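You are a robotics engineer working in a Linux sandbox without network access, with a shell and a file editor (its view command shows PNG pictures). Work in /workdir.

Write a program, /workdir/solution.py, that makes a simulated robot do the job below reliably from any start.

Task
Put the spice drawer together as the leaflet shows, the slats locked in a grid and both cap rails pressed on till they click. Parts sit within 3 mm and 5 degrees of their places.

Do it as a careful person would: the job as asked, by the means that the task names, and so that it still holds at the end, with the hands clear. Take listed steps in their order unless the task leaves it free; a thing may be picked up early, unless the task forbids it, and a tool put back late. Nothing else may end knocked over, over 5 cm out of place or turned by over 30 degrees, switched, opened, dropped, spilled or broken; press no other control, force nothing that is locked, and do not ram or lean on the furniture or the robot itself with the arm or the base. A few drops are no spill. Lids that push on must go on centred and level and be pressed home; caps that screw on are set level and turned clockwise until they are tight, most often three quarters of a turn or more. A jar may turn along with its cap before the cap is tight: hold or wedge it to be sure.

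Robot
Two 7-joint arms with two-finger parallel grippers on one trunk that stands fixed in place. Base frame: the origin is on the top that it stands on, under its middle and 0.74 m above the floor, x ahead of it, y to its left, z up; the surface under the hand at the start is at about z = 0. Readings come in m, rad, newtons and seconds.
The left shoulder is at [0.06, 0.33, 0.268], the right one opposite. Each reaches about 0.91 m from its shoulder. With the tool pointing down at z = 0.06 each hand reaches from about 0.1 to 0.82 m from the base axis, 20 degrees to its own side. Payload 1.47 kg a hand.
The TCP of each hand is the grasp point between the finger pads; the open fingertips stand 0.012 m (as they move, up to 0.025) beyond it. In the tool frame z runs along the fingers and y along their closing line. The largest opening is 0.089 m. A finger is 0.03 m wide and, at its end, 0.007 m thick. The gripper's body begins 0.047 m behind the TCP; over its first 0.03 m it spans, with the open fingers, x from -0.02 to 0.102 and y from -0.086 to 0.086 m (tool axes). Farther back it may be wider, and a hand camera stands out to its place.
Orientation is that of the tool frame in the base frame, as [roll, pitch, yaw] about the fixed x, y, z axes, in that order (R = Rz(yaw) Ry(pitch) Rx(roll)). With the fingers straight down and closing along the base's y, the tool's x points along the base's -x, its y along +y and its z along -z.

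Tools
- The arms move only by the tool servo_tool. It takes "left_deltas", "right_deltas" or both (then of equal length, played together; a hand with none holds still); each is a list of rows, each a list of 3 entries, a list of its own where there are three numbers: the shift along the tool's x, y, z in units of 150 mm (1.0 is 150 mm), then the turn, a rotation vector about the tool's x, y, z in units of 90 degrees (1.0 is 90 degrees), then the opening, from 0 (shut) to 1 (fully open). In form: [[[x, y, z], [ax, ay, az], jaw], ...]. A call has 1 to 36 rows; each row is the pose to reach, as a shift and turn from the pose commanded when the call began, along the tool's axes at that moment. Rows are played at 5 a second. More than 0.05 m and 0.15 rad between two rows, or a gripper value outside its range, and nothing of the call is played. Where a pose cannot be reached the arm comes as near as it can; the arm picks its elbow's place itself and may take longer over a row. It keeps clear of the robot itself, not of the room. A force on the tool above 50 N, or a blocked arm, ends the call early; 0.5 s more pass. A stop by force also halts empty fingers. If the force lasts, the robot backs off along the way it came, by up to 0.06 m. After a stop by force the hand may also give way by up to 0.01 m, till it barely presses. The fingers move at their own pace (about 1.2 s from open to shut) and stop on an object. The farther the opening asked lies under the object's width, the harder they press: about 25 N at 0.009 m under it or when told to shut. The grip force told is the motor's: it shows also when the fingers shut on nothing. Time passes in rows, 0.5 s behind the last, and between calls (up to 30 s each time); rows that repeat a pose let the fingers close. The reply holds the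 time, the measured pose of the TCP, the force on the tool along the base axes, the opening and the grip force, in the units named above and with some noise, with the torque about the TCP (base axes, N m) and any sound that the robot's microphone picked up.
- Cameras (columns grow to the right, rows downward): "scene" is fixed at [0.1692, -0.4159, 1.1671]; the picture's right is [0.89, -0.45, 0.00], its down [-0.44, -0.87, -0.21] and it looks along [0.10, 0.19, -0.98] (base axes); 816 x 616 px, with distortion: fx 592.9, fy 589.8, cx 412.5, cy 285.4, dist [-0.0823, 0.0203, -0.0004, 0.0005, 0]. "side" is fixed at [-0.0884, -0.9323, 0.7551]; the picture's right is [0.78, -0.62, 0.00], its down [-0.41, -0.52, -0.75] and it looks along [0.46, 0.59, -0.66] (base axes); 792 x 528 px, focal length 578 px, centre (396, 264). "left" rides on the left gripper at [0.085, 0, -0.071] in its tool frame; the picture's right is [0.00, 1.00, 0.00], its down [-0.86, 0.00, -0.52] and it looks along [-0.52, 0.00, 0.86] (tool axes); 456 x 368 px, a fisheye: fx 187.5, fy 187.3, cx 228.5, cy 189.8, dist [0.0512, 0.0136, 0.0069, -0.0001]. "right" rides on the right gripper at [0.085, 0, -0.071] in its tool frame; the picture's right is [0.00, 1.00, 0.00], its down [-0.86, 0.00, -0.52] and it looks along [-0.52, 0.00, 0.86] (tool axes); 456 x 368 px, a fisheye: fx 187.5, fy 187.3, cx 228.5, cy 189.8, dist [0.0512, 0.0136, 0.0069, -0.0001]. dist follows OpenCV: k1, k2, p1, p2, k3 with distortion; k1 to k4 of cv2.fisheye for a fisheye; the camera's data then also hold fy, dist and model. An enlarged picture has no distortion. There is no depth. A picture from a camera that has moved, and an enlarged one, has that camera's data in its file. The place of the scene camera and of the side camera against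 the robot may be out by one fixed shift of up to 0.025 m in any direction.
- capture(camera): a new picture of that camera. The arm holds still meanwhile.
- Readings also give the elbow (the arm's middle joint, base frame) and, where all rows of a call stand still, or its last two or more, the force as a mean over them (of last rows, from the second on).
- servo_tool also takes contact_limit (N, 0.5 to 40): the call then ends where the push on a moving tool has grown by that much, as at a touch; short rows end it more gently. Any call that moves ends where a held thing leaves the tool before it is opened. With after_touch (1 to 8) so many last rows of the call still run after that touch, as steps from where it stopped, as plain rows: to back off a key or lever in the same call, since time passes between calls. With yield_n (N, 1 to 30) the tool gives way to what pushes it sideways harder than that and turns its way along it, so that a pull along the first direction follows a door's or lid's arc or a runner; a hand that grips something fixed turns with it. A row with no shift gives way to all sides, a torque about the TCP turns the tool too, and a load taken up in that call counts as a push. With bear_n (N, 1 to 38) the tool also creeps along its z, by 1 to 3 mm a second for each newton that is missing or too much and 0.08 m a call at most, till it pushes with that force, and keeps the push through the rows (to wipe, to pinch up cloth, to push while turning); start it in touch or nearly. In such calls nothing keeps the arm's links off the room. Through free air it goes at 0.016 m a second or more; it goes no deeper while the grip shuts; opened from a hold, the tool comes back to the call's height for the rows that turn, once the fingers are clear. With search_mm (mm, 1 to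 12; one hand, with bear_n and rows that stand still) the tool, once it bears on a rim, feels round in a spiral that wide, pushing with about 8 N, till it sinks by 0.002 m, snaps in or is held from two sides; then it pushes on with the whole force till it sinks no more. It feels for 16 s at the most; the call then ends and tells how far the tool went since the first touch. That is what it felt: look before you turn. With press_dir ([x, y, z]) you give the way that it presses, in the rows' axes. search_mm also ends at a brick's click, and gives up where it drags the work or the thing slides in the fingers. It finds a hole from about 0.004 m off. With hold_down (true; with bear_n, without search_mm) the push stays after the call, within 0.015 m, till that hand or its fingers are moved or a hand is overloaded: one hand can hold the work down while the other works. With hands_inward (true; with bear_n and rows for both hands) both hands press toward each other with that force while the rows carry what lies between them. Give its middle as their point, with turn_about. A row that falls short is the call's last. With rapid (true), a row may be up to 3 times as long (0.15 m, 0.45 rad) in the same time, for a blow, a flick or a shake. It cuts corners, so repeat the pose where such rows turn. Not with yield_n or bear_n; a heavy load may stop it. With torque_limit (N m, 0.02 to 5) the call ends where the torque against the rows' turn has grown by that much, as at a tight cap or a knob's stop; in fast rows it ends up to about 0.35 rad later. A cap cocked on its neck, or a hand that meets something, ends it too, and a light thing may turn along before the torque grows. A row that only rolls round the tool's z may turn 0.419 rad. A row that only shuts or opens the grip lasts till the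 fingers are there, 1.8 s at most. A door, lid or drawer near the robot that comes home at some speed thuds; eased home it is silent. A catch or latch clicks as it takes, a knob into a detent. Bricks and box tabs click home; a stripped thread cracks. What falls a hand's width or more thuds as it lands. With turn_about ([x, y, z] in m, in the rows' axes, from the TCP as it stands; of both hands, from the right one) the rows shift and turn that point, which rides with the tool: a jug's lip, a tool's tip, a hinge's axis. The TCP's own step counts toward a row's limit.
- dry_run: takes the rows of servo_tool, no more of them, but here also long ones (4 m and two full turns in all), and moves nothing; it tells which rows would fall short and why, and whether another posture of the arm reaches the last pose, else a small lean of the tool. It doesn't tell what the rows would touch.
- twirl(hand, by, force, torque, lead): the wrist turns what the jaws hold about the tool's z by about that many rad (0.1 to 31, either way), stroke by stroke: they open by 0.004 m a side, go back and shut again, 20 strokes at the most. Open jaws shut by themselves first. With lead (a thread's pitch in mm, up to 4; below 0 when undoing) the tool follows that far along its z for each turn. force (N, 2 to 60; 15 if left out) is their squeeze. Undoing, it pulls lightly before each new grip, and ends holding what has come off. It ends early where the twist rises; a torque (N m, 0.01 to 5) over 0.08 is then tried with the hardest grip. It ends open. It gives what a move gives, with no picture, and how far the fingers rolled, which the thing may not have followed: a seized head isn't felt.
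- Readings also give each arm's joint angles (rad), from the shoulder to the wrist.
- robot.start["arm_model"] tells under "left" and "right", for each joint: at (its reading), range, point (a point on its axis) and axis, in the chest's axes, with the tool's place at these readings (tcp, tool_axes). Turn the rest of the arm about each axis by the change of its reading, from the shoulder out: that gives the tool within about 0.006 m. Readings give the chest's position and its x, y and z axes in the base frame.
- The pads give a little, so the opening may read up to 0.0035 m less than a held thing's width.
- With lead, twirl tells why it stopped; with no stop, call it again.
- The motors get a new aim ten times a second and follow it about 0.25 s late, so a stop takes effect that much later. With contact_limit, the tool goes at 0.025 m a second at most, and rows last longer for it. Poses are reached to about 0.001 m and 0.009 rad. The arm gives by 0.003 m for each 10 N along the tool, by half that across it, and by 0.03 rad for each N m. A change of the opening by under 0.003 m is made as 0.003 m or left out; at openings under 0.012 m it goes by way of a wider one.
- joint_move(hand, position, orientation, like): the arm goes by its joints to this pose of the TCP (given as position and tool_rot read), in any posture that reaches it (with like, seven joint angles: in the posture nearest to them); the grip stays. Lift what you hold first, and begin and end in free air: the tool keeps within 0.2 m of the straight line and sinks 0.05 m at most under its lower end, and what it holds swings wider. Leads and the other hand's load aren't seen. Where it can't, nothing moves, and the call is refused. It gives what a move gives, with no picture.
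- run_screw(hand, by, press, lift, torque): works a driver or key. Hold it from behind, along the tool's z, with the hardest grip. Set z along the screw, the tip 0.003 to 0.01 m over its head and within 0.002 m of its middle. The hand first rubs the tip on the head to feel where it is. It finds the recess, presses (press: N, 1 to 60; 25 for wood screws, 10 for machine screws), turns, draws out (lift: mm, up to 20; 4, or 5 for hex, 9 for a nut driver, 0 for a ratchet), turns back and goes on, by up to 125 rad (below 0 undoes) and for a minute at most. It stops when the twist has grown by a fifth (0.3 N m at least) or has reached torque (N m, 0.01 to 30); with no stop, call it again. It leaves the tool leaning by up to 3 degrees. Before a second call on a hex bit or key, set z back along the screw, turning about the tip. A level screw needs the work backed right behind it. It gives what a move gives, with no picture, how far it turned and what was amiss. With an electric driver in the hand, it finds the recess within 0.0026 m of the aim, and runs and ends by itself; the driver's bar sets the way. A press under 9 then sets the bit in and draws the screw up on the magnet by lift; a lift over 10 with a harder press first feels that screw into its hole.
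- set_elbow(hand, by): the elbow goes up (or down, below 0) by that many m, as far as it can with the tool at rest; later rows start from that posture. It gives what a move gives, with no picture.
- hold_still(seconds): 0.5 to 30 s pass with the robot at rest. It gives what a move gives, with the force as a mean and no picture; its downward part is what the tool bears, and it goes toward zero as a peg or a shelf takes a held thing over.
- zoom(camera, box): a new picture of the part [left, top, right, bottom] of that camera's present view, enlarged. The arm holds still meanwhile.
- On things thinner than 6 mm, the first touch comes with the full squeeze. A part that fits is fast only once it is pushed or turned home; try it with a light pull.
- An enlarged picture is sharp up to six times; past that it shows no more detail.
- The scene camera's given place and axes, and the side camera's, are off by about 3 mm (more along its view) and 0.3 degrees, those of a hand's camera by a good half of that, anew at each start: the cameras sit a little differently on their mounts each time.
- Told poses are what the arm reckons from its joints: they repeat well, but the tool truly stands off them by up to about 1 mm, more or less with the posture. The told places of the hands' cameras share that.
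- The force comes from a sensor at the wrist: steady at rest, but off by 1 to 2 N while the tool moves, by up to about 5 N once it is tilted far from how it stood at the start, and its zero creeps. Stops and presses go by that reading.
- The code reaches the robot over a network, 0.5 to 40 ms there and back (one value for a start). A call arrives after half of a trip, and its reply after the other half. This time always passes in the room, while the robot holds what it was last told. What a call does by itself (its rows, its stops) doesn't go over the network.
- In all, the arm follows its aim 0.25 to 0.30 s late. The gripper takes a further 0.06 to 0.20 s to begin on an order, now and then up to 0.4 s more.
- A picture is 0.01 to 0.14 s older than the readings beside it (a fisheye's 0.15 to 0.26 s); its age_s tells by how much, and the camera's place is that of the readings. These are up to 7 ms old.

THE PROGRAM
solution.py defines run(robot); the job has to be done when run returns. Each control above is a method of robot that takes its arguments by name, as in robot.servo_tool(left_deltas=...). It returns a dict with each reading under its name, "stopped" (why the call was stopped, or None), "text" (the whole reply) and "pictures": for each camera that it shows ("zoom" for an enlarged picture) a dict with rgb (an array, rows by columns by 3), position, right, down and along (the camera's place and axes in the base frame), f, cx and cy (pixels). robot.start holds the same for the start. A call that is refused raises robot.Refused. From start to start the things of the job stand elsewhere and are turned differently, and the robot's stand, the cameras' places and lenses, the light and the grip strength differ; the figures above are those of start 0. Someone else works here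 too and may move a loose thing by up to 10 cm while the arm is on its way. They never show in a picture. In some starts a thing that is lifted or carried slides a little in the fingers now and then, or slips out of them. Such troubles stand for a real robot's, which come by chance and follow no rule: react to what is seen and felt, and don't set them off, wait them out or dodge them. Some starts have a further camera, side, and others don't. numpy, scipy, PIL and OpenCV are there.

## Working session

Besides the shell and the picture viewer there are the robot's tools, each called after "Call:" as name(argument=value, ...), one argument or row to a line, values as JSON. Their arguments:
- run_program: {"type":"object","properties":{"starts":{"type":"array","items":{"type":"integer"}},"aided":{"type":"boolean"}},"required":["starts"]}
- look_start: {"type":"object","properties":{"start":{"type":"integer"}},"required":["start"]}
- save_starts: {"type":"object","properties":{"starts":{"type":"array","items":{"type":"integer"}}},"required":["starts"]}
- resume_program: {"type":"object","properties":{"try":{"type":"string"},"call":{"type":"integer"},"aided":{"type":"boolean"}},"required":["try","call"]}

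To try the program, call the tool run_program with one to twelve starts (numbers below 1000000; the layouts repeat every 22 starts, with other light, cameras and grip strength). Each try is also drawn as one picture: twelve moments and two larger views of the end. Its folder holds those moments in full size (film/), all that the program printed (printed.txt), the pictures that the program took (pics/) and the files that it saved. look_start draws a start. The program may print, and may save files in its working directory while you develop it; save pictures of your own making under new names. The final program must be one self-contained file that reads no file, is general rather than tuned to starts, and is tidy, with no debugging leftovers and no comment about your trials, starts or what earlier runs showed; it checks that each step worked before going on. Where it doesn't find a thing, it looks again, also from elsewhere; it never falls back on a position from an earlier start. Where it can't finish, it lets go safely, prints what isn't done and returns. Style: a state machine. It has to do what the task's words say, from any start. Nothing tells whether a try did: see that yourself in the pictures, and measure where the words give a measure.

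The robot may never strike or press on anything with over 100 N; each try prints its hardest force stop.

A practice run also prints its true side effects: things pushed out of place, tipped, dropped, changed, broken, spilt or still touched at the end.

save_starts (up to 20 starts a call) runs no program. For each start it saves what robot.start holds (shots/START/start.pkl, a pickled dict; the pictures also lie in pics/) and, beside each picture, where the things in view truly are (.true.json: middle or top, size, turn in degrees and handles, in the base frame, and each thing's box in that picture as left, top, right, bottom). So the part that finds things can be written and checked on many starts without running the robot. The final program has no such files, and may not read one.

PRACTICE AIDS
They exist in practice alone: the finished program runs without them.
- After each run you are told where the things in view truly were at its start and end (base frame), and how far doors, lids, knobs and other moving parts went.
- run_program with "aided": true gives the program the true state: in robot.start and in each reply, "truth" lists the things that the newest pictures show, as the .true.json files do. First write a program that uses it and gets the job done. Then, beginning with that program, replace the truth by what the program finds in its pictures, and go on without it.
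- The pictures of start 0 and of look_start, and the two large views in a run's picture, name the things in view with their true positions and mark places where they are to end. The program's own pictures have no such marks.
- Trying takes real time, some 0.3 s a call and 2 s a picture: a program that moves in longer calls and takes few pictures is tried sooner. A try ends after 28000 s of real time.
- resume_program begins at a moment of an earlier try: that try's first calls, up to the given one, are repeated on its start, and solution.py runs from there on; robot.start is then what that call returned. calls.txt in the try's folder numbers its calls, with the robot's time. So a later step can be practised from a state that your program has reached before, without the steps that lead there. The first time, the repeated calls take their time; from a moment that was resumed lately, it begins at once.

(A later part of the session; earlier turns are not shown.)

```bash
cd /workdir; cat /tmp/bash_jobs.1000/e1e720c05b7f/stdout | tail -70; cat /tmp/bash_jobs.1000/e1e720c05b7f/stderr | tail; wc -l src/*.py
```

```text
0 023_start2 23 back panel (328.2 22.1 21.7 | 49.61 -0.06 179.90) err [0. 2. 1.] sup 0.70 0.70 fits 14 22s moved [] lost 0
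1 023_start2 30 back panel (328.2 22.2 20.9 | 49.26 -0.05 179.92) err [0. 2. 1.] sup 0.70 0.69 fits 14 21s moved [] lost 0
2 023_start2 37 back panel (328.0 21.1 21.1 | 50.71 0.01 179.92) err [0. 1. 0.] sup 0.68 0.71 fits 14 32s moved [] lost 0
3 023_start7 23 back panel (345.2 25.4 24.3 | 49.30 2.14 -177.24) err [0. 1. 1.] sup 0.68 0.66 fits 14 20s moved [] lost 0
4 023_start7 30 back panel (345.4 25.5 23.7 | 48.99 2.23 -177.20) err [0. 1. 1.] sup 0.70 0.67 fits 14 24s moved [] lost 0
5 023_start7 37 back panel (345.3 24.6 22.8 | 50.61 2.04 -177.21) err [ 0.  1. -1.] sup 0.63 0.59 fits 14 34s moved [] lost 0
6 023_start11 23 back panel (309.9 21.9 21.8 | 49.20 0.38 180.00) err [-0.  1.  2.] sup 0.70 0.70 fits 14 24s moved [] lost 0
7 023_start11 30 back panel (309.9 21.8 20.9 | 49.03 0.25 180.00) err [-0.  1.  1.] sup 0.71 0.70 fits 14 23s moved [] lost 0
8 023_start11 37 back panel (310.1 20.8 20.2 | 50.70 0.13 179.97) err [ 0.  1. -1.] sup 0.69 0.73 fits 14 32s moved [] lost 0
9 023_start9 23 back panel (328.2 -3.7 28.7 | 90.00 -0.02 178.92) err [-1. -1. -0.] sup 0.72 0.84 fits 15 18s moved [] lost 0
10 023_start9 30 back panel (328.1 -3.9 28.4 | 90.00 -0.07 178.91) err [-1. -1. -1.] sup 0.70 0.83 fits 15 22s moved [] lost 0
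11 023_start9 37 back panel (328.1 -4.2 29.1 | 90.00 -0.11 178.95) err [-1. -1.  0.] sup 0.64 0.74 fits 15 36s moved [] lost 0
12 023_start6 23 back panel (361.0 -30.1 4.6 | 50.03 -0.02 179.86) err [0. 1. 0.] sup 0.68 0.69 fits 14 19s moved [] lost 0
13 023_start6 30 back panel (361.7 -30.6 4.9 | 49.30 0.16 179.87) err [ 1. -0.  1.] sup 0.73 0.71 fits 14 20s moved [] lost 0
14 023_start4 37 front (328.7 -504.0 9.7 | -67.17 -0.54 1.40) err None sup 0.79 0.79 fits 13 21s moved [] lost 0
15 023_start4 44 front (328.8 -503.9 9.1 | -67.23 -0.53 1.39) err None sup 0.80 0.83 fits 13 22s moved [] lost 0
16 023_start4 51 front (328.9 -504.7 10.0 | -68.20 -0.31 1.43) err None sup 0.70 0.65 fits 13 31s moved [] lost 0
17 017_start5 28 front (331.1 -505.8 9.3 | -67.82 -0.12 0.15) err None sup 0.81 0.80 fits 13 20s moved [] lost 0
18 017_start23 28 front (332.0 -467.2 42.0 | 78.99 -0.01 -1.05) err None sup 0.67 0.71 fits 14 25s moved [] lost 0
19 024_start6 23 back panel (330.0 6.4 23.7 | -32.64 0.01 179.97) err [ 0. -0.  0.] sup 0.66 0.65 fits 14 18s moved [] lost 0
20 024_start6 30 back panel (330.1 6.3 23.0 | -32.24 0.15 179.90) err [-0. -0. -0.] sup 0.67 0.66 fits 15 16s moved [] lost 0
21 024_start6 37 back panel (330.3 5.6 24.3 | -32.53 0.47 -179.96) err [ 0. -1.  1.] sup 0.72 0.68 fits 15 20s moved [] lost 0
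22 024_start6 44 back panel (330.8 5.5 24.0 | -32.46 0.04 -179.99) err [ 1. -1.  1.] sup 0.76 0.71 fits 14 18s moved [] lost 0
23 024_start6 51 back panel (330.4 5.9 23.1 | -32.25 0.02 179.91) err [ 0. -1. -0.] sup 0.62 0.63 fits 15 31s moved [] lost 0
24 024_start6 65 back panel (330.5 5.5 24.2 | -32.45 0.28 -179.97) err [ 0. -1.  1.] sup 0.72 0.69 fits 14 19s moved [] lost 0
25 024_start6 72 back panel (330.7 5.6 24.1 | -32.45 0.04 179.99) err [ 1. -1.  1.] sup 0.72 0.69 fits 14 16s moved [] lost 0
26 024_start6 79 back panel (330.3 5.8 22.8 | -32.29 0.11 179.90) err [ 0. -1. -1.] sup 0.62 0.63 fits 15 31s moved [] lost 0
27 024_start11 113 long slat (544.9 -165.8 3.2 | 90.01 -0.10 -89.94) err [ 1. -1.  0.] sup 0.73 0.66 fits 7 23s moved [] lost 0
28 024_start11 120 long slat (544.9 -165.7 3.1 | -90.01 0.04 90.09) err [ 1. -1.  0.] sup 0.74 0.69 fits 7 27s moved [] lost 0
29 024_start11 127 long slat (544.7 -165.6 3.2 | 90.01 0.10 -89.93) err [ 1. -1.  0.] sup 0.74 0.70 fits 7 37s moved [] lost 0
30 024_start11 141 long slat (545.0 -165.8 3.5 | 90.01 -0.21 -89.89) err [ 1. -1.  1.] sup 0.74 0.67 fits 7 21s moved [] lost 0
31 024_start11 155 long slat (544.8 -165.6 3.1 | 90.00 0.00 -89.94) err [ 1. -1.  0.] sup 0.74 0.68 fits 7 36s moved [] lost 0
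32 024_start2 148 long slat (352.4 11.0 34.3 | -125.18 0.30 179.83) err [ 0. -0.  1.] sup 0.55 0.62 fits 34 25s moved [] lost 0
33 024_start2 177 cap rail (258.6 -623.0 1.5 | 0.00 -0.05 -20.02) err [-0. -0.  1.] sup 0.69 0.54 fits 9 20s moved [] lost 0
34 024_start2 185 cap rail (260.3 -623.7 2.6 | 0.00 0.23 159.96) err [ 1. -1.  2.] sup 0.69 0.46 fits 9 21s moved [] lost 0
35 024_start4 37 front (354.6 -387.2 50.1 | 85.43 0.05 0.14) err None sup 0.80 0.80 fits 20 39s moved [] lost 1
36 024_start4 51 front (354.8 -386.5 50.3 | 84.82 0.25 0.12) err None sup 0.73 0.73 fits 18 51s moved [] lost 1
37 024_start7 44 front (384.9 -440.9 18.7 | -50.69 4.39 -1.08) err None sup 0.77 0.74 fits 33 62s moved [] lost 2
38 024_start9 38 back panel (402.6 94.4 25.6 | 34.11 -2.18 178.30) err None sup 0.71 0.62 fits 18 36s moved [('leaflet', '(520.3 -66.7 4.5 | -29.82 -0.02 -94.09)')] lost 
39 024_start9 66 back panel (402.5 94.4 25.5 | 34.10 -2.17 178.30) err None sup 0.71 0.63 fits 18 37s moved [('leaflet', '(520.2 -66.6 4.4 | -29.59 0.03 -94.09)')] lost 0
40 024_start9 52 back panel (402.7 93.2 24.7 | 34.91 -2.29 178.36) err None sup 0.67 0.65 fits 18 65s moved [('leaflet', '(520.2 -67.1 3.7 | -29.77 -0.01 -94.03)')] lost 
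41 026_start33 46 short slat (313.7 -248.5 7.7 | 0.01 0.05 0.14) err [-1. -1. -0.] sup 0.51 0.53 fits 10 19s moved [] lost 0
42 026_start33 56 short slat (313.1 -250.6 7.7 | 0.00 -0.05 -0.37) err [ 0. -1. -0.] sup 0.52 0.56 fits 10 22s moved [] lost 0
43 026_start30 25 back panel (418.9 -180.2 10.3 | -0.01 -0.41 89.88) err [-1. -0.  2.] sup 0.67 0.44 fits 56 30s moved [] lost 0
44 026_start32 23 back panel (317.7 25.2 6.0 | 0.01 0.16 -179.87) err [-0.  0.  1.] sup 0.65 0.60 fits 16 20s moved [] lost 0
45 028_start1 81 short slat NONE fits 27 best 0.93 22s moved [] lost 0
46 028_start1 88 short slat (291.4 11.5 34.9 | 121.90 -2.15 0.40) err [ 0. -1.  2.] sup 0.58 0.63 fits 11 12s moved [] lost 0
  216 src/a_geometry.py
  108 src/b_shapes.py
  233 src/c_vision.py
  272 src/d_search.py
  260 src/e_arm.py
   72 src/f_grasps.py
  762 src/g_job.py
 1923 total
```

```bash
cd /workdir; cat src/g_job.py
```

```text
# ---------------------------------------------------------------- the leaflet and the bench

class Step(NamedTuple):
    """A step of the leaflet. seat is the part's place in the frame's axes, x away from the robot;
    entrance is how high over that place the part first meets what takes it."""
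    name: str
    shape: Shape
    seat: np.ndarray
    entrance: float


def step_of(name, shape, place, yaw, meets):
    return Step(name, shape, pose_of(np.array(place) * MM, (0, 0, yaw)), (meets - place[2]) * MM)


STEPS = ([step_of("the back panel", BACK, (PANEL_AT, 0, FLOOR_TOP), PI / 2, WALL_TOP),
          step_of("the front", FRONT, (-PANEL_AT, 0, FLOOR_TOP), -PI / 2, WALL_TOP)]
         + [step_of(f"the {side} short slat", SHORT, (0, y, FLOOR_TOP), 0, PANEL_TOP)
            for side, y in zip(("right", "middle", "left"), SHORT_AT)]
         + [step_of(f"the {side} long slat", LONG, (x, 0, FLOOR_TOP), PI / 2, WALL_TOP)
            for side, x in zip(("far", "near"), LONG_AT)]
         + [step_of(f"the {side} cap rail", RAIL, (0, y, RAIL_FOOT), 0, WALL_TOP)
            for side, y in (("right", -WALL_AT), ("left", WALL_AT))])
KIT = [LEAFLET, FRONT, BACK, LONG, LONG, RAIL, RAIL, SHORT, SHORT, SHORT, BATTEN, BATTEN]
TOURS = {"left": (0.43, -0.125), "right": (-0.68, -0.125)}  # the range of y that each hand surveys


def core_corners(thing):
    return apply(thing.pose, list(itertools.product(*thing.shape.core.T)))


def ends_of(shape):
    """The two ends of a part's foot, in its axes."""
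    return np.array([(x, 0, 0) for x in shape.core[:, 0]])


def flips_of(shape):
    """The turns that leave a part as it was."""
    return [np.eye(4)] + [pose_of(turn=(0, 0, PI))] * (not shape.sided)


def resting_spread(part):
    """The doubt in a resting part's pose: it is mostly level, along the table."""
    upright = np.abs(part.pose[2, :3])
    roll = 0.03 * (abs(cant(part.pose)) > 0.02)
    return spread_of(2.5 - 1.8 * upright, 0.003 + 0.012 * upright + (roll, 0, 0))


class Bench:
    """What is known of the things on the table, and the moves and looks among them.

    fitted holds the parts that are built in, each with its place in the frame's axes.
    """

    def __init__(self, robot):
        self.arms = [Arm(robot, name) for name in ("left", "right")]
        self.frame, self.fixtures, self.parts, self.fitted = None, [], [], {}

    def things(self, *left_out):
        return [thing for thing in [self.frame] + self.fixtures + self.parts
                if thing and thing not in left_out]

    def room(self, left_out, *more):
        """The solid that hands and their loads keep off: the things, the table, the arms' feet."""
        return solid_of([*self.things(left_out), *more, *[arm.foot for arm in self.arms], TABLE])

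    def partner(self, arm):
        return self.arms[arm is self.arms[0]]

    def nearest_arms(self, position):
        return sorted(self.arms, key=lambda arm: np.linalg.norm(position[:2] - arm.shoulder))

    def move(self, arm, goal):
        """Up, across at the least height that is clear, and down to the goal; the way across
        bows outwards where it would pass near the other arm."""
        partner, height = self.partner(arm), max(arm.aim[2, 3], goal[2, 3])
        start = raised(arm.aim, height - arm.aim[2, 3])
        across = [start] + arm.sweep(start, raised(goal, height - goal[2, 3]))
        bowed = [pose_of((min(0.07, 0.005 * len(across)) * np.sin(share), 0, 0)) @ pose
                 for share, pose in zip(np.linspace(0, PI, len(across)), across)]
        limb, room = solid_of([partner.upper_arm]), self.room(arm.held, partner.hand)
        across = max(across, bowed, key=lambda path: arm.gaps(path, limb).mean())
        widest, best = -np.inf, across
        for rise in np.arange(0, 0.25, 0.02):
            path = [raised(pose, rise) for pose in across]
            gap = arm.gaps(map(arm.drawn_in, path), room).min()
            if gap > widest + MM:
                widest, best = gap, path
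            if gap == CLEARANCE:
                break
        arm.go(line(arm.aim, best[0], 0.02) + best + best[-1:] + line(best[-1], goal, 0.025))

    def park(self, arm):
        if distance(arm.aim, arm.home) > 0.01:
            self.move(arm, arm.home)
            arm.straighten()

    def views_from(self, arm, poses, points):
        """Views of some points from the poses, or from as near to them as the arm gets."""
        self.park(self.partner(arm))
        views = []
        for pose in poses:
            try:
                self.move(arm, arm.kept_in_reach(pose))
            except Blocked:
                if np.linalg.norm(arm.load[:3]) > 10 or "force" in arm.stopped:
                    raise
            views.append(arm.look(points))
        return views

    def ring(self, arm, middle, height, radius, count=4):
        """Views of the surroundings of a point from all sides."""
        wrists = np.linspace(0.25, 1.75, count)[::1 if arm.split(arm.aim)[0] < PI else -1] * PI
        poses = [hand_pose((*middle[:2], height + 0.03 * (k % 2)), arm.bearing(middle) + wrist)
                 for k, wrist in enumerate(wrists)]
        points = [(middle[0] + radius * np.cos(turn), middle[1] + radius * np.sin(turn), 0.05)
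                  for turn in np.arange(8) * PI / 4]
        return self.views_from(arm, poses, points)

    def tour(self, height=0.33):
        """Views of the whole table: each hand goes over its half in a zigzag."""
        views = []
        for arm in sorted(self.arms, key=lambda arm: distance(arm.aim, arm.home)):
            self.park(arm)
        for arm in self.arms:
            for k, y in enumerate(np.linspace(*TOURS[arm.name], 7)):
                pose = hand_pose((0.27 + 0.18 * (k % 2), y, height), arm.side * PI / 2)
                points = [(x, y + aside * arm.side, 0.03)
                          for x in (0.12, 0.58) for aside in (-0.24, 0.2)]
                views += self.views_from(arm, [pose], points)
        return views

    def place_frame(self, pose):
        """Sets the frame on the table, facing the robot; the fitted parts go with it."""
        self.frame.pose = pose_of((*pose[:2, 3], 0), (0, 0, heading(pose) + PI * (pose[0, 0] < 0)))
        for part, place in self.fitted.items():
            part.pose = self.frame.pose @ place

    def refit_frame(self, views):
        """Measures the frame anew; tells whether the views show it near its last place."""
        for spread in (spread_of((1.5, 1.5, 0.02), (1e-4, 1e-4, 0.006)),
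                       spread_of((8, 8, 0.02), (1e-4, 1e-4, 0.04))):
            fit = Fit(self.frame, views, self.things(self.frame), spread)
            if fit.support > 0.45:
                self.place_frame(fit.pose)
                return True
        return False

    def add(self, things):
        """Takes in things that were found; a part that stands just over the table is in a rack."""
        for thing in things:
            (self.fixtures if thing.shape is BATTEN else self.parts).append(thing)
            standing = thing.pose[2, 2] > 0.99 and abs(thing.pose[2, 3] - RACK_FOOT * MM) < 0.0025
            if standing and thing.shape in RACKS:
                self.fixtures.append(Thing(RACKS[thing.shape], thing.pose))

    def missing(self):
        shapes = list(KIT)
        for thing in self.things():
            if thing.shape in shapes:
                shapes.remove(thing.shape)
        return shapes

    def look_for(self, shape, views, hints):
        """Finds a part that has got away, and the loose parts whose place it has taken. hints are
        poses at which it may be; the last of them is the one that it had before."""
        doubted = []
        for part in self.parts:
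            if part not in self.fitted:
                fit = Fit(part, views, self.things(part), spread_of(2, (0.04, 0.01, 0.01)))
                if fit.seen > 200 and not fit.good:
                    doubted.append(part)
        found = Finder(views, self.things(*doubted), hints[-1]).find([shape], hints=hints)
        self.parts += found
        for part in doubted:
            if solid_of([part]).gap(solid_of(found)) < -0.004:
                self.parts.remove(part)
                self.parts += Finder(views, self.things(), part.pose).find([part.shape], sure=True)
        return found

    def seat_of(self, part, step):
        """A step's seat, the way round that is nearest to the part."""
        return min((self.frame.pose @ step.seat @ flip for flip in flips_of(part.shape)),
                   key=lambda seat: angle_between(seat, part.pose))

    def misfit(self, part, step):
        """How far a part's ends are from their places: along the table, and too high."""
        ends = ends_of(part.shape) + (0, 0, 0.02)
        miss = apply(part.pose, ends) - apply(self.seat_of(part, step), ends)
        return np.array([np.linalg.norm(miss[:, :2], axis=1).max(), miss[:, 2].max()])

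    def measure(self, part, step, views, needed=0.5):
        """Measures a part in or near its seat; tells whether the views show it well enough."""
        others = self.things(part)
        free = Fit(part, views, others, spread_of((1.5, 1.2, 3), (0.01, 0.015, 0.006)))
        seated = Fit(Thing(part.shape, self.seat_of(part, step)), views, others,
                     spread_of((1, 0.8, 0.5), 0.003))
        fit = seated if seated.support > free.support - BENEFIT else free
        if fit.support > needed:
            part.pose = fit.pose
        return fit.support > needed


# ---------------------------------------------------------------- planning for one part

WORKSPACE = np.array([(0.14, -0.72), (0.66, 0.38)])  # where a part may be put down
HOVER = 0.03  # a part's height over its entrance while it is aligned
STAND_OFF = 0.06  # a hand's distance from a part while it takes a last look
OFF_MIDDLE = 0.051  # how far from its middle a part may be held while it is fitted
MEETING = np.array([0.34, 0.0, 0.27])  # where one hand passes a part to the other
HANDS_APART = 0.012
RUN_UP = 0.012  # the fingers' way till they meet a part that they push


class Planner(Bench):
    """Chooses grasps, pushes, hand-overs and resting places for the part of the present step.

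    arm and grasp hold the part or are about to; flip is the way round in which they can bring it
    to its seat, or None; spoilt holds poses of the tool at which a grasp has failed.
    """

    def __init__(self, robot):
        super().__init__(robot)
        self.steps, self.spoilt = list(STEPS), []
        self.arm = self.part = self.grasp = self.flip = None

    @property
    def step(self):
        return self.steps[0]

    def target(self, flip):
        """Where the step's part belongs; a short slat follows the panels' play in their grooves."""
        seat = self.step.seat
        if self.step.shape is SHORT:
            back, front = (place[1, 3] for place in list(self.fitted.values())[:2])
            seat = (pose_of((0, (back + front) / 2, 0)) @ seat
                    @ pose_of(turn=(0, 0, (back - front) / (2 * PANEL_AT * MM))))
        return self.frame.pose @ seat @ flip

    def spares(self):
        """The other loose parts that would do for this step, the nearest to its seat first."""
        loose = [part for part in self.parts if part is not self.part and part not in self.fitted]
        return sorted((part for part in loose if part.shape is self.step.shape),
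                      key=lambda part: distance(part.pose, self.frame.pose @ self.step.seat))

    def seat_flip(self, arm, grasp):
        """The way round in which this grasp can bring the part to its seat, if there is one."""
        if grasp.quarter or abs(grasp.along) > OFF_MIDDLE:
            return None
        room, wrist = self.room(self.part), arm.split(self.part.pose @ grasp.pose)[0]
        flips = [flip for flip in flips_of(self.part.shape)
                 if arm.may_reach(self.target(flip) @ grasp.pose)
                 and grasp.clears(self.target(flip), room)]
        return min(flips, default=None,
                   key=lambda flip: abs(arm.split(self.target(flip) @ grasp.pose)[0] - wrist))

    def options(self, pose):
        """The arms and grasps that may take the part at a pose, the best first; those that bring
        a wrist near its stop come last."""
        room, grasps, ranking, cramped = self.room(self.part, BEYOND), [], [], []
        for quarter, slant in itertools.product(range(4), SLANTS):
            steep = (pose @ rolled(quarter * PI / 2 + slant))[2, 2]
            for grasp in grasps_of(self.part.shape, quarter, slant) if steep > 0.5 else ():
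                tool = pose @ grasp.pose
                detour = 2 if quarter else 4 * (abs(grasp.along) > OFF_MIDDLE)
                cost = grasp.cost + 6 * (1 - steep) + detour + 0.3 * (tool[0, 0] < 0)
                arms = self.nearest_arms(apply(tool, (0, 0, -WRIST_OFFSET[1])))
                ranking += [(cost + 3 * rank, len(grasps), arm) for rank, arm in enumerate(arms)]
                grasps.append(grasp)
        clear = cache(lambda number: grasps[number].clears(pose, room))
        for _, number, arm in sorted(ranking):
            tool = pose @ grasps[number].pose
            if (all(distance(tool, old) > 0.015 for old in self.spoilt)
                    and arm.may_reach(tool, 0.13) and clear(number)):
                if arm.may_reach(tool):
                    yield arm, grasps[number]
                else:
                    cramped.append((arm, grasps[number]))
        yield from cramped

    def plan(self):
        """Chooses the arm and the grasp for the part as it lies; tells whether there are any."""
        for arm, grasp in itertools.islice(self.options(self.part.pose), 40):
            tool, flip = self.part.pose @ grasp.pose, self.seat_flip(arm, grasp.lifted)
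            seat = [] if flip is None else [raised(self.target(flip) @ grasp.lifted.pose, height)
                                            for height in (self.step.entrance + HOVER, 0)]
            self.park(self.partner(arm))
            if arm.can_reach([backed(tool, STAND_OFF), tool] + seat):
                self.arm, self.grasp, self.flip = arm, grasp, flip
                return True
        return False

    def pokes(self, way):
        """Poses of the shut fingers a little behind the part's end, to push it a level way."""
        part, yaw = self.part, np.arctan2(way[1], way[0])
        end = -np.sign(way @ part.pose[:3, 0]) * part.shape.high[0]
        for roll, lean, share, aside, turn in itertools.product(
                (0, 0.25, -0.25, 0.45, -0.45), (0, 0.25, 0.45), (0.5, 0.2, 0.8),
                (0, 0.011, -0.011), (PI / 2, -PI / 2)):
            spot = apply(part.pose, part.shape.core.mean(axis=0) * (0, 1, 2 * share) + (end, 0, 0))
            spot[2] = max(spot[2] - 0.008, 0.0045 + 0.007 * lean + 0.0155 * abs(roll))
            yield (pose_of(spot, (0, 0, yaw))
                   @ pose_of((-0.02 - 0.02 * lean, aside, 0), (roll, 0, 0))
                   @ pose_of(turn=(0, lean, 0)) @ hand_pose((0, 0, tip_reach(0)), turn))
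< truncated lines 307-440 >
...m, self.frame.middle, 0.22, 0.18)]
        fit_mounts(self.frame, views, self.things(self.frame))
        self.place_frame(self.frame.pose)
        return State.IDENTIFY

    def identify(self):
        """Finds the rest of the kit in the survey's views; in the last survey also lying down."""
        last = self.visits[State.SURVEY] > 2
        finder = Finder(self.views, self.things(), np.eye(4) if last else None)
        for sure in (True, False):
            self.add(finder.find([shape for shape in self.missing() if shape is not BATTEN], sure))
        self.add(Finder(self.views, self.things()).find([BATTEN] * self.missing().count(BATTEN)))
        complete = all(shape in (LEAFLET, BATTEN) for shape in self.missing())
        return State.CHOOSE if complete or last else State.SURVEY

    # ---- getting hold of a part

    def choose(self):
        """Begins the leaflet's next step."""
        if not self.steps:
            return State.INSPECT
        self.visits.clear()
        self.part, self.spoilt, self.caught = None, [], 0
        self.part = next(iter(self.spares()), None)
        self.source = [self.part.pose] if self.part else []
        return State.LOCATE if self.part else State.SEARCH

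    def locate(self):
        """Plans a grasp, and checks from close by that the part is where it was thought to be."""
        if not self.plan():
            return State.DISLODGE if self.visits[State.SEARCH] else State.SEARCH
        arm, part, ends = self.arm, self.part, ends_of(self.part.shape)
        arm.opening = self.grasp.opening
        self.move(arm, backed(part.pose @ self.grasp.pose, STAND_OFF))
        fit = Fit(part, [arm.look(core_corners(part))], self.things(part), resting_spread(part))
        if not fit.good:
            return State.SEARCH
        moved = np.linalg.norm(apply(fit.pose, ends) - apply(part.pose, ends), axis=1)
        part.pose = fit.pose
        return State.PICK if moved.max() < 0.004 else State.LOCATE

    def search(self):
        """Looks for a part that was dropped or moved: round its last place, then everywhere."""
        lost, self.misses = self.part, self.misses + 1
        if lost in self.parts:
            self.parts.remove(lost)
        for arm in self.arms:
            arm.let_go(arm.width + 0.014)
            arm.glide(raised(arm.aim, max(0, 0.24 - arm.aim[2, 3])))
            arm.opening = FULL_OPENING
        if lost and self.misses % 3:
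            height = 0.22 + 0.03 * (self.misses % 3)
            views = self.ring(self.nearest_arms(lost.middle)[0], lost.middle, height, 0.22, 7)
        else:
            views = self.tour()
        self.refit_frame(views)
        hints = [self.target(np.eye(4))] + self.source + ([lost.pose] if lost else [])
        found = self.look_for(self.step.shape, views, hints)
        if not found:
            return State.SEARCH if self.misses < 6 else State.FINISH
        self.part, self.misses = found[0], 0
        return State.VERIFY if self.misfit(self.part, self.step).max() < 0.008 else State.LOCATE

    def dislodge(self):
        """Gets at a part that cannot be gripped: by taking its like first, else by a push."""
        stray = self.part
        in_frame = (np.abs(apply(inverse(self.frame.pose), stray.middle)) < FRAME.core[1])[:2].all()
        for spare in () if in_frame else self.spares():
            self.part = spare
            if self.plan():
                self.source = [spare.pose]
                return State.LOCATE
        self.part = stray
        for arm, tips, shift in self.pushes():
            self.park(self.partner(arm))
            if arm.can_reach([backed(tips, 0.04), tips, shift @ tips]):
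                self.push(arm, tips, shift)
                return State.SEARCH
        self.spoilt = []
        return State.SEARCH if self.visits[State.DISLODGE] < 4 else State.FINISH

    def push(self, arm, tips, shift):
        """Sets the shut fingers down behind the part, pushes it gently and draws back."""
        arm.grip(0)
        self.move(arm, backed(tips, 0.04))
        if not arm.feel(tips, 4):
            arm.feel(shift @ tips, 9)
            travel = max(0, distance(tips, arm.pose) - RUN_UP)
            self.part.pose = pose_of(travel * unit(shift[:3, 3])) @ self.part.pose
        arm.glide(blend(arm.aim, tips, 0.2))
        arm.glide(backed(arm.aim, 0.08), 0.012)

    def pick(self):
        """Grips the part and lifts it."""
        arm, grasp = self.arm, self.grasp
        if not self.close_on(arm, grasp):
            if self.visits[State.PICK] > 1:
                self.spoilt.append(self.part.pose @ grasp.pose)
            arm.glide(backed(arm.aim, STAND_OFF), 0.015)
            return State.SEARCH
        self.grasp = grasp.lifted
        arm.glide(raised(arm.aim, 0.03), 0.008)
        return self.after_grasp()

    def close_on(self, arm, grasp):
        """Goes in from the stand-off and shuts the fingers; tells whether they hold the part."""
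        part, goal = self.part, self.part.pose @ grasp.pose
        arm.glide(backed(goal, 0.032), 0.015)
        if arm.feel(goal, 5):
            if distance(arm.pose, goal) > 0.003:
                return False
            arm.glide(backed(arm.aim, 1.2 * MM))
        rest = arm.load
        arm.grip(0)
        if not grasp.lifted.width - 0.003 < arm.width < grasp.width + 0.003:
            arm.grip(grasp.opening)
            return False
        off = step_between(goal, arm.pose) * (1, 0, 1, 0, 1, 0)
        arm.take(part, inverse(grasp.lifted.pose @ pose_of(off[:3], off[3:])))
        arm.glide(arm.eased(arm.load - rest))
        return True

    def after_grasp(self):
        if self.grasp.quarter:
            return State.HAND_OVER
        return State.RESTAGE if self.flip is None else State.ALIGN

    def restage(self):
        """Puts the part down in the open, to take it anew."""
        self.move(self.arm, self.free_place())
        self.put_down(self.arm)
        return State.LOCATE

    def put_down(self, arm):
        arm.feel(raised(arm.aim, -0.3), 4)
        arm.let_go(self.grasp.width + 0.012)
        arm.glide(raised(arm.aim, STAND_OFF), 0.015)

    def hand_over(self):
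        """Passes a part that is not held by its top to the other hand."""
        giver, taker, part = self.arm, self.partner(self.arm), self.part
        self.park(taker)
        for offered, grasp, flip in self.meetings():
            if giver.can_reach([offered]):
                self.move(giver, offered)
                tool = part.pose @ grasp.pose
                if taker.can_reach([backed(tool, STAND_OFF), tool]):
                    break
        else:
            return State.RESTAGE
        taker.opening = grasp.opening
        self.move(taker, backed(tool, STAND_OFF))
        fit = Fit(part, [taker.look(core_corners(part))], [giver.hand], spread_of(3, 0.02))
        if fit.good:
            giver.take(part, inverse(giver.pose) @ fit.pose)
        if not self.close_on(taker, grasp):
            taker.glide(backed(taker.aim, STAND_OFF), 0.015)
            return State.HAND_OVER
        self.arm, self.grasp, self.flip = taker, grasp, flip
        giver.let_go(giver.width + 0.024)
        giver.glide(backed(giver.aim, STAND_OFF), 0.012)
        self.park(giver)
        self.move(taker, hand_pose(taker.aim[:3, 3], taker.split(taker.aim)[1]))
        taker.straighten()
        return self.after_grasp()

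    # ---- fitting it

    def align(self):
        """Brings the part over the frame; measures the frame, and the part in the fingers."""
        arm, hover = self.arm, self.hover(0.2)
        self.move(arm, hover)
        edge = apply(arm.pose, [(x, 0, 0) for x in (0.02, 0.12)])
        views = [arm.look(edge), arm.look(core_corners(self.frame))]
        if not self.refit_frame(views):
            views = self.ring(arm, self.frame.middle, 0.3, 0.24)
            for frame in Finder(views, self.things(self.frame, *self.fitted)).find([FRAME]):
                self.place_frame(frame.pose)
            return State.ALIGN
        self.measure_hold(views[0])
        near = distance(hover, self.hover(0.2)) < 0.01 and angle_between(hover, self.hover()) < 0.04
        return State.INSERT if near or self.visits[State.ALIGN] % 3 == 0 else State.ALIGN

    def measure_hold(self, view):
        """Finds how the part sits in the fingers: as it was taken, else tipped, else slid along."""
        arm, part = self.arm, self.part
        doubts = (((0.7 + self.caught, 0.7, 4), 0.015), ((1.5, 1.5, 8), 0.08), ((10, 1, 3), 0.015))
        for stage, (shift, tip) in enumerate(doubts):
            fit = Fit(part, [view], self.things(part), spread_of(shift, (0.004, tip, 0.004)),
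                      pivot=inverse(arm.hold)[:3, 3])
            if fit.support > 0.55 and (fit.good or stage < 2):
                arm.take(part, inverse(arm.pose) @ fit.pose)
                if fit.good or stage == self.caught == 0:
                    return

    def insert(self):
        """Lowers the part into its seat and lets go; one that sticks on the way is aligned anew."""
        arm, part = self.arm, self.part
        height, load = self.lower()
        if height > min(0.012, self.step.entrance - 0.0045):
            tipping = load[3:] @ part.pose[:3, 1]
            self.caught += 1
            self.away = np.sign(tipping) if abs(tipping) > 0.1 else self.away
            return State.ALIGN
        arm.glide(raised(arm.eased(load), GIVE * max(0, load[2])))
        arm.let_go(self.grasp.width + 0.014)
        arm.glide(backed(arm.aim, 0.04), 0.012)
        part.pose = self.target(self.flip)
        return State.PRESS if part.shape is RAIL else State.VERIFY

    def lower(self):
        """Lowers the part towards its seat, steering it through the air and then giving way to
        the grooves. Tells how high over the seat it came to rest, and the load that stopped it."""
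        arm, part, entrance = self.arm, self.part, self.step.entrance
        along, across = NUDGES[self.caught % len(NUDGES)]
        nudge = pose_of((self.away * along * MM, across * MM, 0))
        goal = self.target(self.flip) @ nudge @ inverse(arm.hold)
        ends, stalls = apply(arm.hold, ends_of(part.shape)), 0
        arm.glide(raised(goal, entrance + HOVER), 0.01)
        rest, load, height = arm.load, np.zeros(6), entrance + HOVER
        while height > -0.008 and stalls < 3:
            aside = np.linalg.norm(load[:2]) > 2.5
            drop = 0.002 if aside else 0.007 if height > entrance - 0.012 else 0.01
            aim = arm.steered(goal, ends) if height > entrance + 0.002 else arm.eased(load)
            met = arm.feel(raised(aim, -drop), 8 + 3 * stalls)
            load, height = arm.load - rest, arm.pose[2, 3] - goal[2, 3]
            borne = met or load[2] > 3 or abs(load[3:] @ part.pose[:3, 1]) > 0.25
            if borne and not 0.005 < height < entrance - 0.0045:
                break
            stalls += met or load[2] > 8
        return height, load

    @property
    def clicked(self):
        """Whether more clicks have been heard than the rails fitted so far account for."""
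        rails = sum(part.shape is RAIL for part in self.fitted)
        return sum(arm.clicks for arm in self.arms) > rails

    def press(self):
        """Presses on the part's top with the shut fingers: lightly, or on a rail till it clicks."""
        arm, part = self.arm, self.part
        top, force = part.shape.core.mean(axis=0), 34 if part.shape is RAIL else 12
        top[2] = part.shape.core[1, 2] + tip_reach(0)
        yaw = arm.split(arm.aim)[1]
        arm.grip(0)
        for along in (0, 0.07, -0.07) if part.shape is RAIL else (0,):
            touch = hand_pose(apply(part.pose, top + (along, 0, 0)), yaw)
            self.move(arm, raised(touch, 0.025))
            rest = arm.load
            arm.glide(raised(touch, 0.01))
            arm.feel(raised(arm.aim, -0.04), 5)
            for _ in range(10):
                if self.clicked or arm.load[2] - rest[2] > force:
                    break
                arm.play([raised(arm.eased(arm.load - rest), -0.002)] * 3)
            arm.glide(raised(arm.pose, 0.02), 0.01)
            if self.clicked:
                break
        return State.VERIFY

    def verify(self):
        """Ends the step if the part is seen in its seat or, for a rail, has clicked."""
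        arm, part = self.arm, self.part
        arm.opening = FULL_OPENING
        above = hand_pose((*part.middle[:2], 0.21), arm.split(arm.aim)[1])
        views = self.views_from(arm, [above @ pose_of((0, aside, 0)) for aside in (-0.07, 0.07)],
                                core_corners(part))
        if part.shape is not RAIL:
            self.refit_frame(views)
        seen = self.measure(part, self.step, views)
        if not self.clicked:
            if not seen:
                return State.SEARCH
            aside, high = self.misfit(part, self.step) > SEATED
            if aside or high or part.shape is RAIL:
                return State.LOCATE if aside or self.visits[State.PRESS] >= 2 else State.PRESS
        self.fitted[part] = inverse(self.frame.pose) @ part.pose
        self.steps.pop(0)
        arm.straighten()
        return State.CHOOSE

    # ---- mishaps and the end

    def recover(self):
        """Frees the arms after a move that was blocked, and takes the work up again."""
        for arm in self.arms:
            if distance(arm.aim, arm.home) > 0.01:
                rise = np.clip(0.3 - arm.aim[2, 3], 0, 0.04)
                arm.play(line(arm.aim, raised(arm.aim, rise), 0.01))
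                arm.straighten()
        if not self.steps:
            return State.FINISH
        if self.visits[State.SURVEY]:
            return State.SURVEY
        if not (self.arm and self.arm.held):
            return State.SEARCH
        return self.after_grasp() if self.visits[State.RECOVER] % 3 else State.RESTAGE

    def inspect(self):
        """Looks the drawer over; a step whose part is not seen in its seat counts as not done."""
        views = self.ring(self.arm, self.frame.middle, 0.24, 0.18)
        self.steps = [step for step, part in zip(STEPS, self.fitted)
                      if not self.measure(part, step, views, 0.4)
                      or (self.misfit(part, step) > SEATED + MM).any()]
        return State.FINISH

    def finish(self):
        """Puts down what is still held, takes the hands clear and reports."""
        for arm in self.arms:
            with suppress(Blocked, Dropped):
                if arm.held:
                    with suppress(Blocked):
                        self.move(arm, self.free_place())
                    self.put_down(arm)
        for arm in self.arms:
            with suppress(Blocked):
                self.park(arm)
        print("Not done: " + ", ".join(step.name for step in self.steps) if self.steps
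              else "The drawer is assembled.")


def run(robot):
    Job(robot).run()
```

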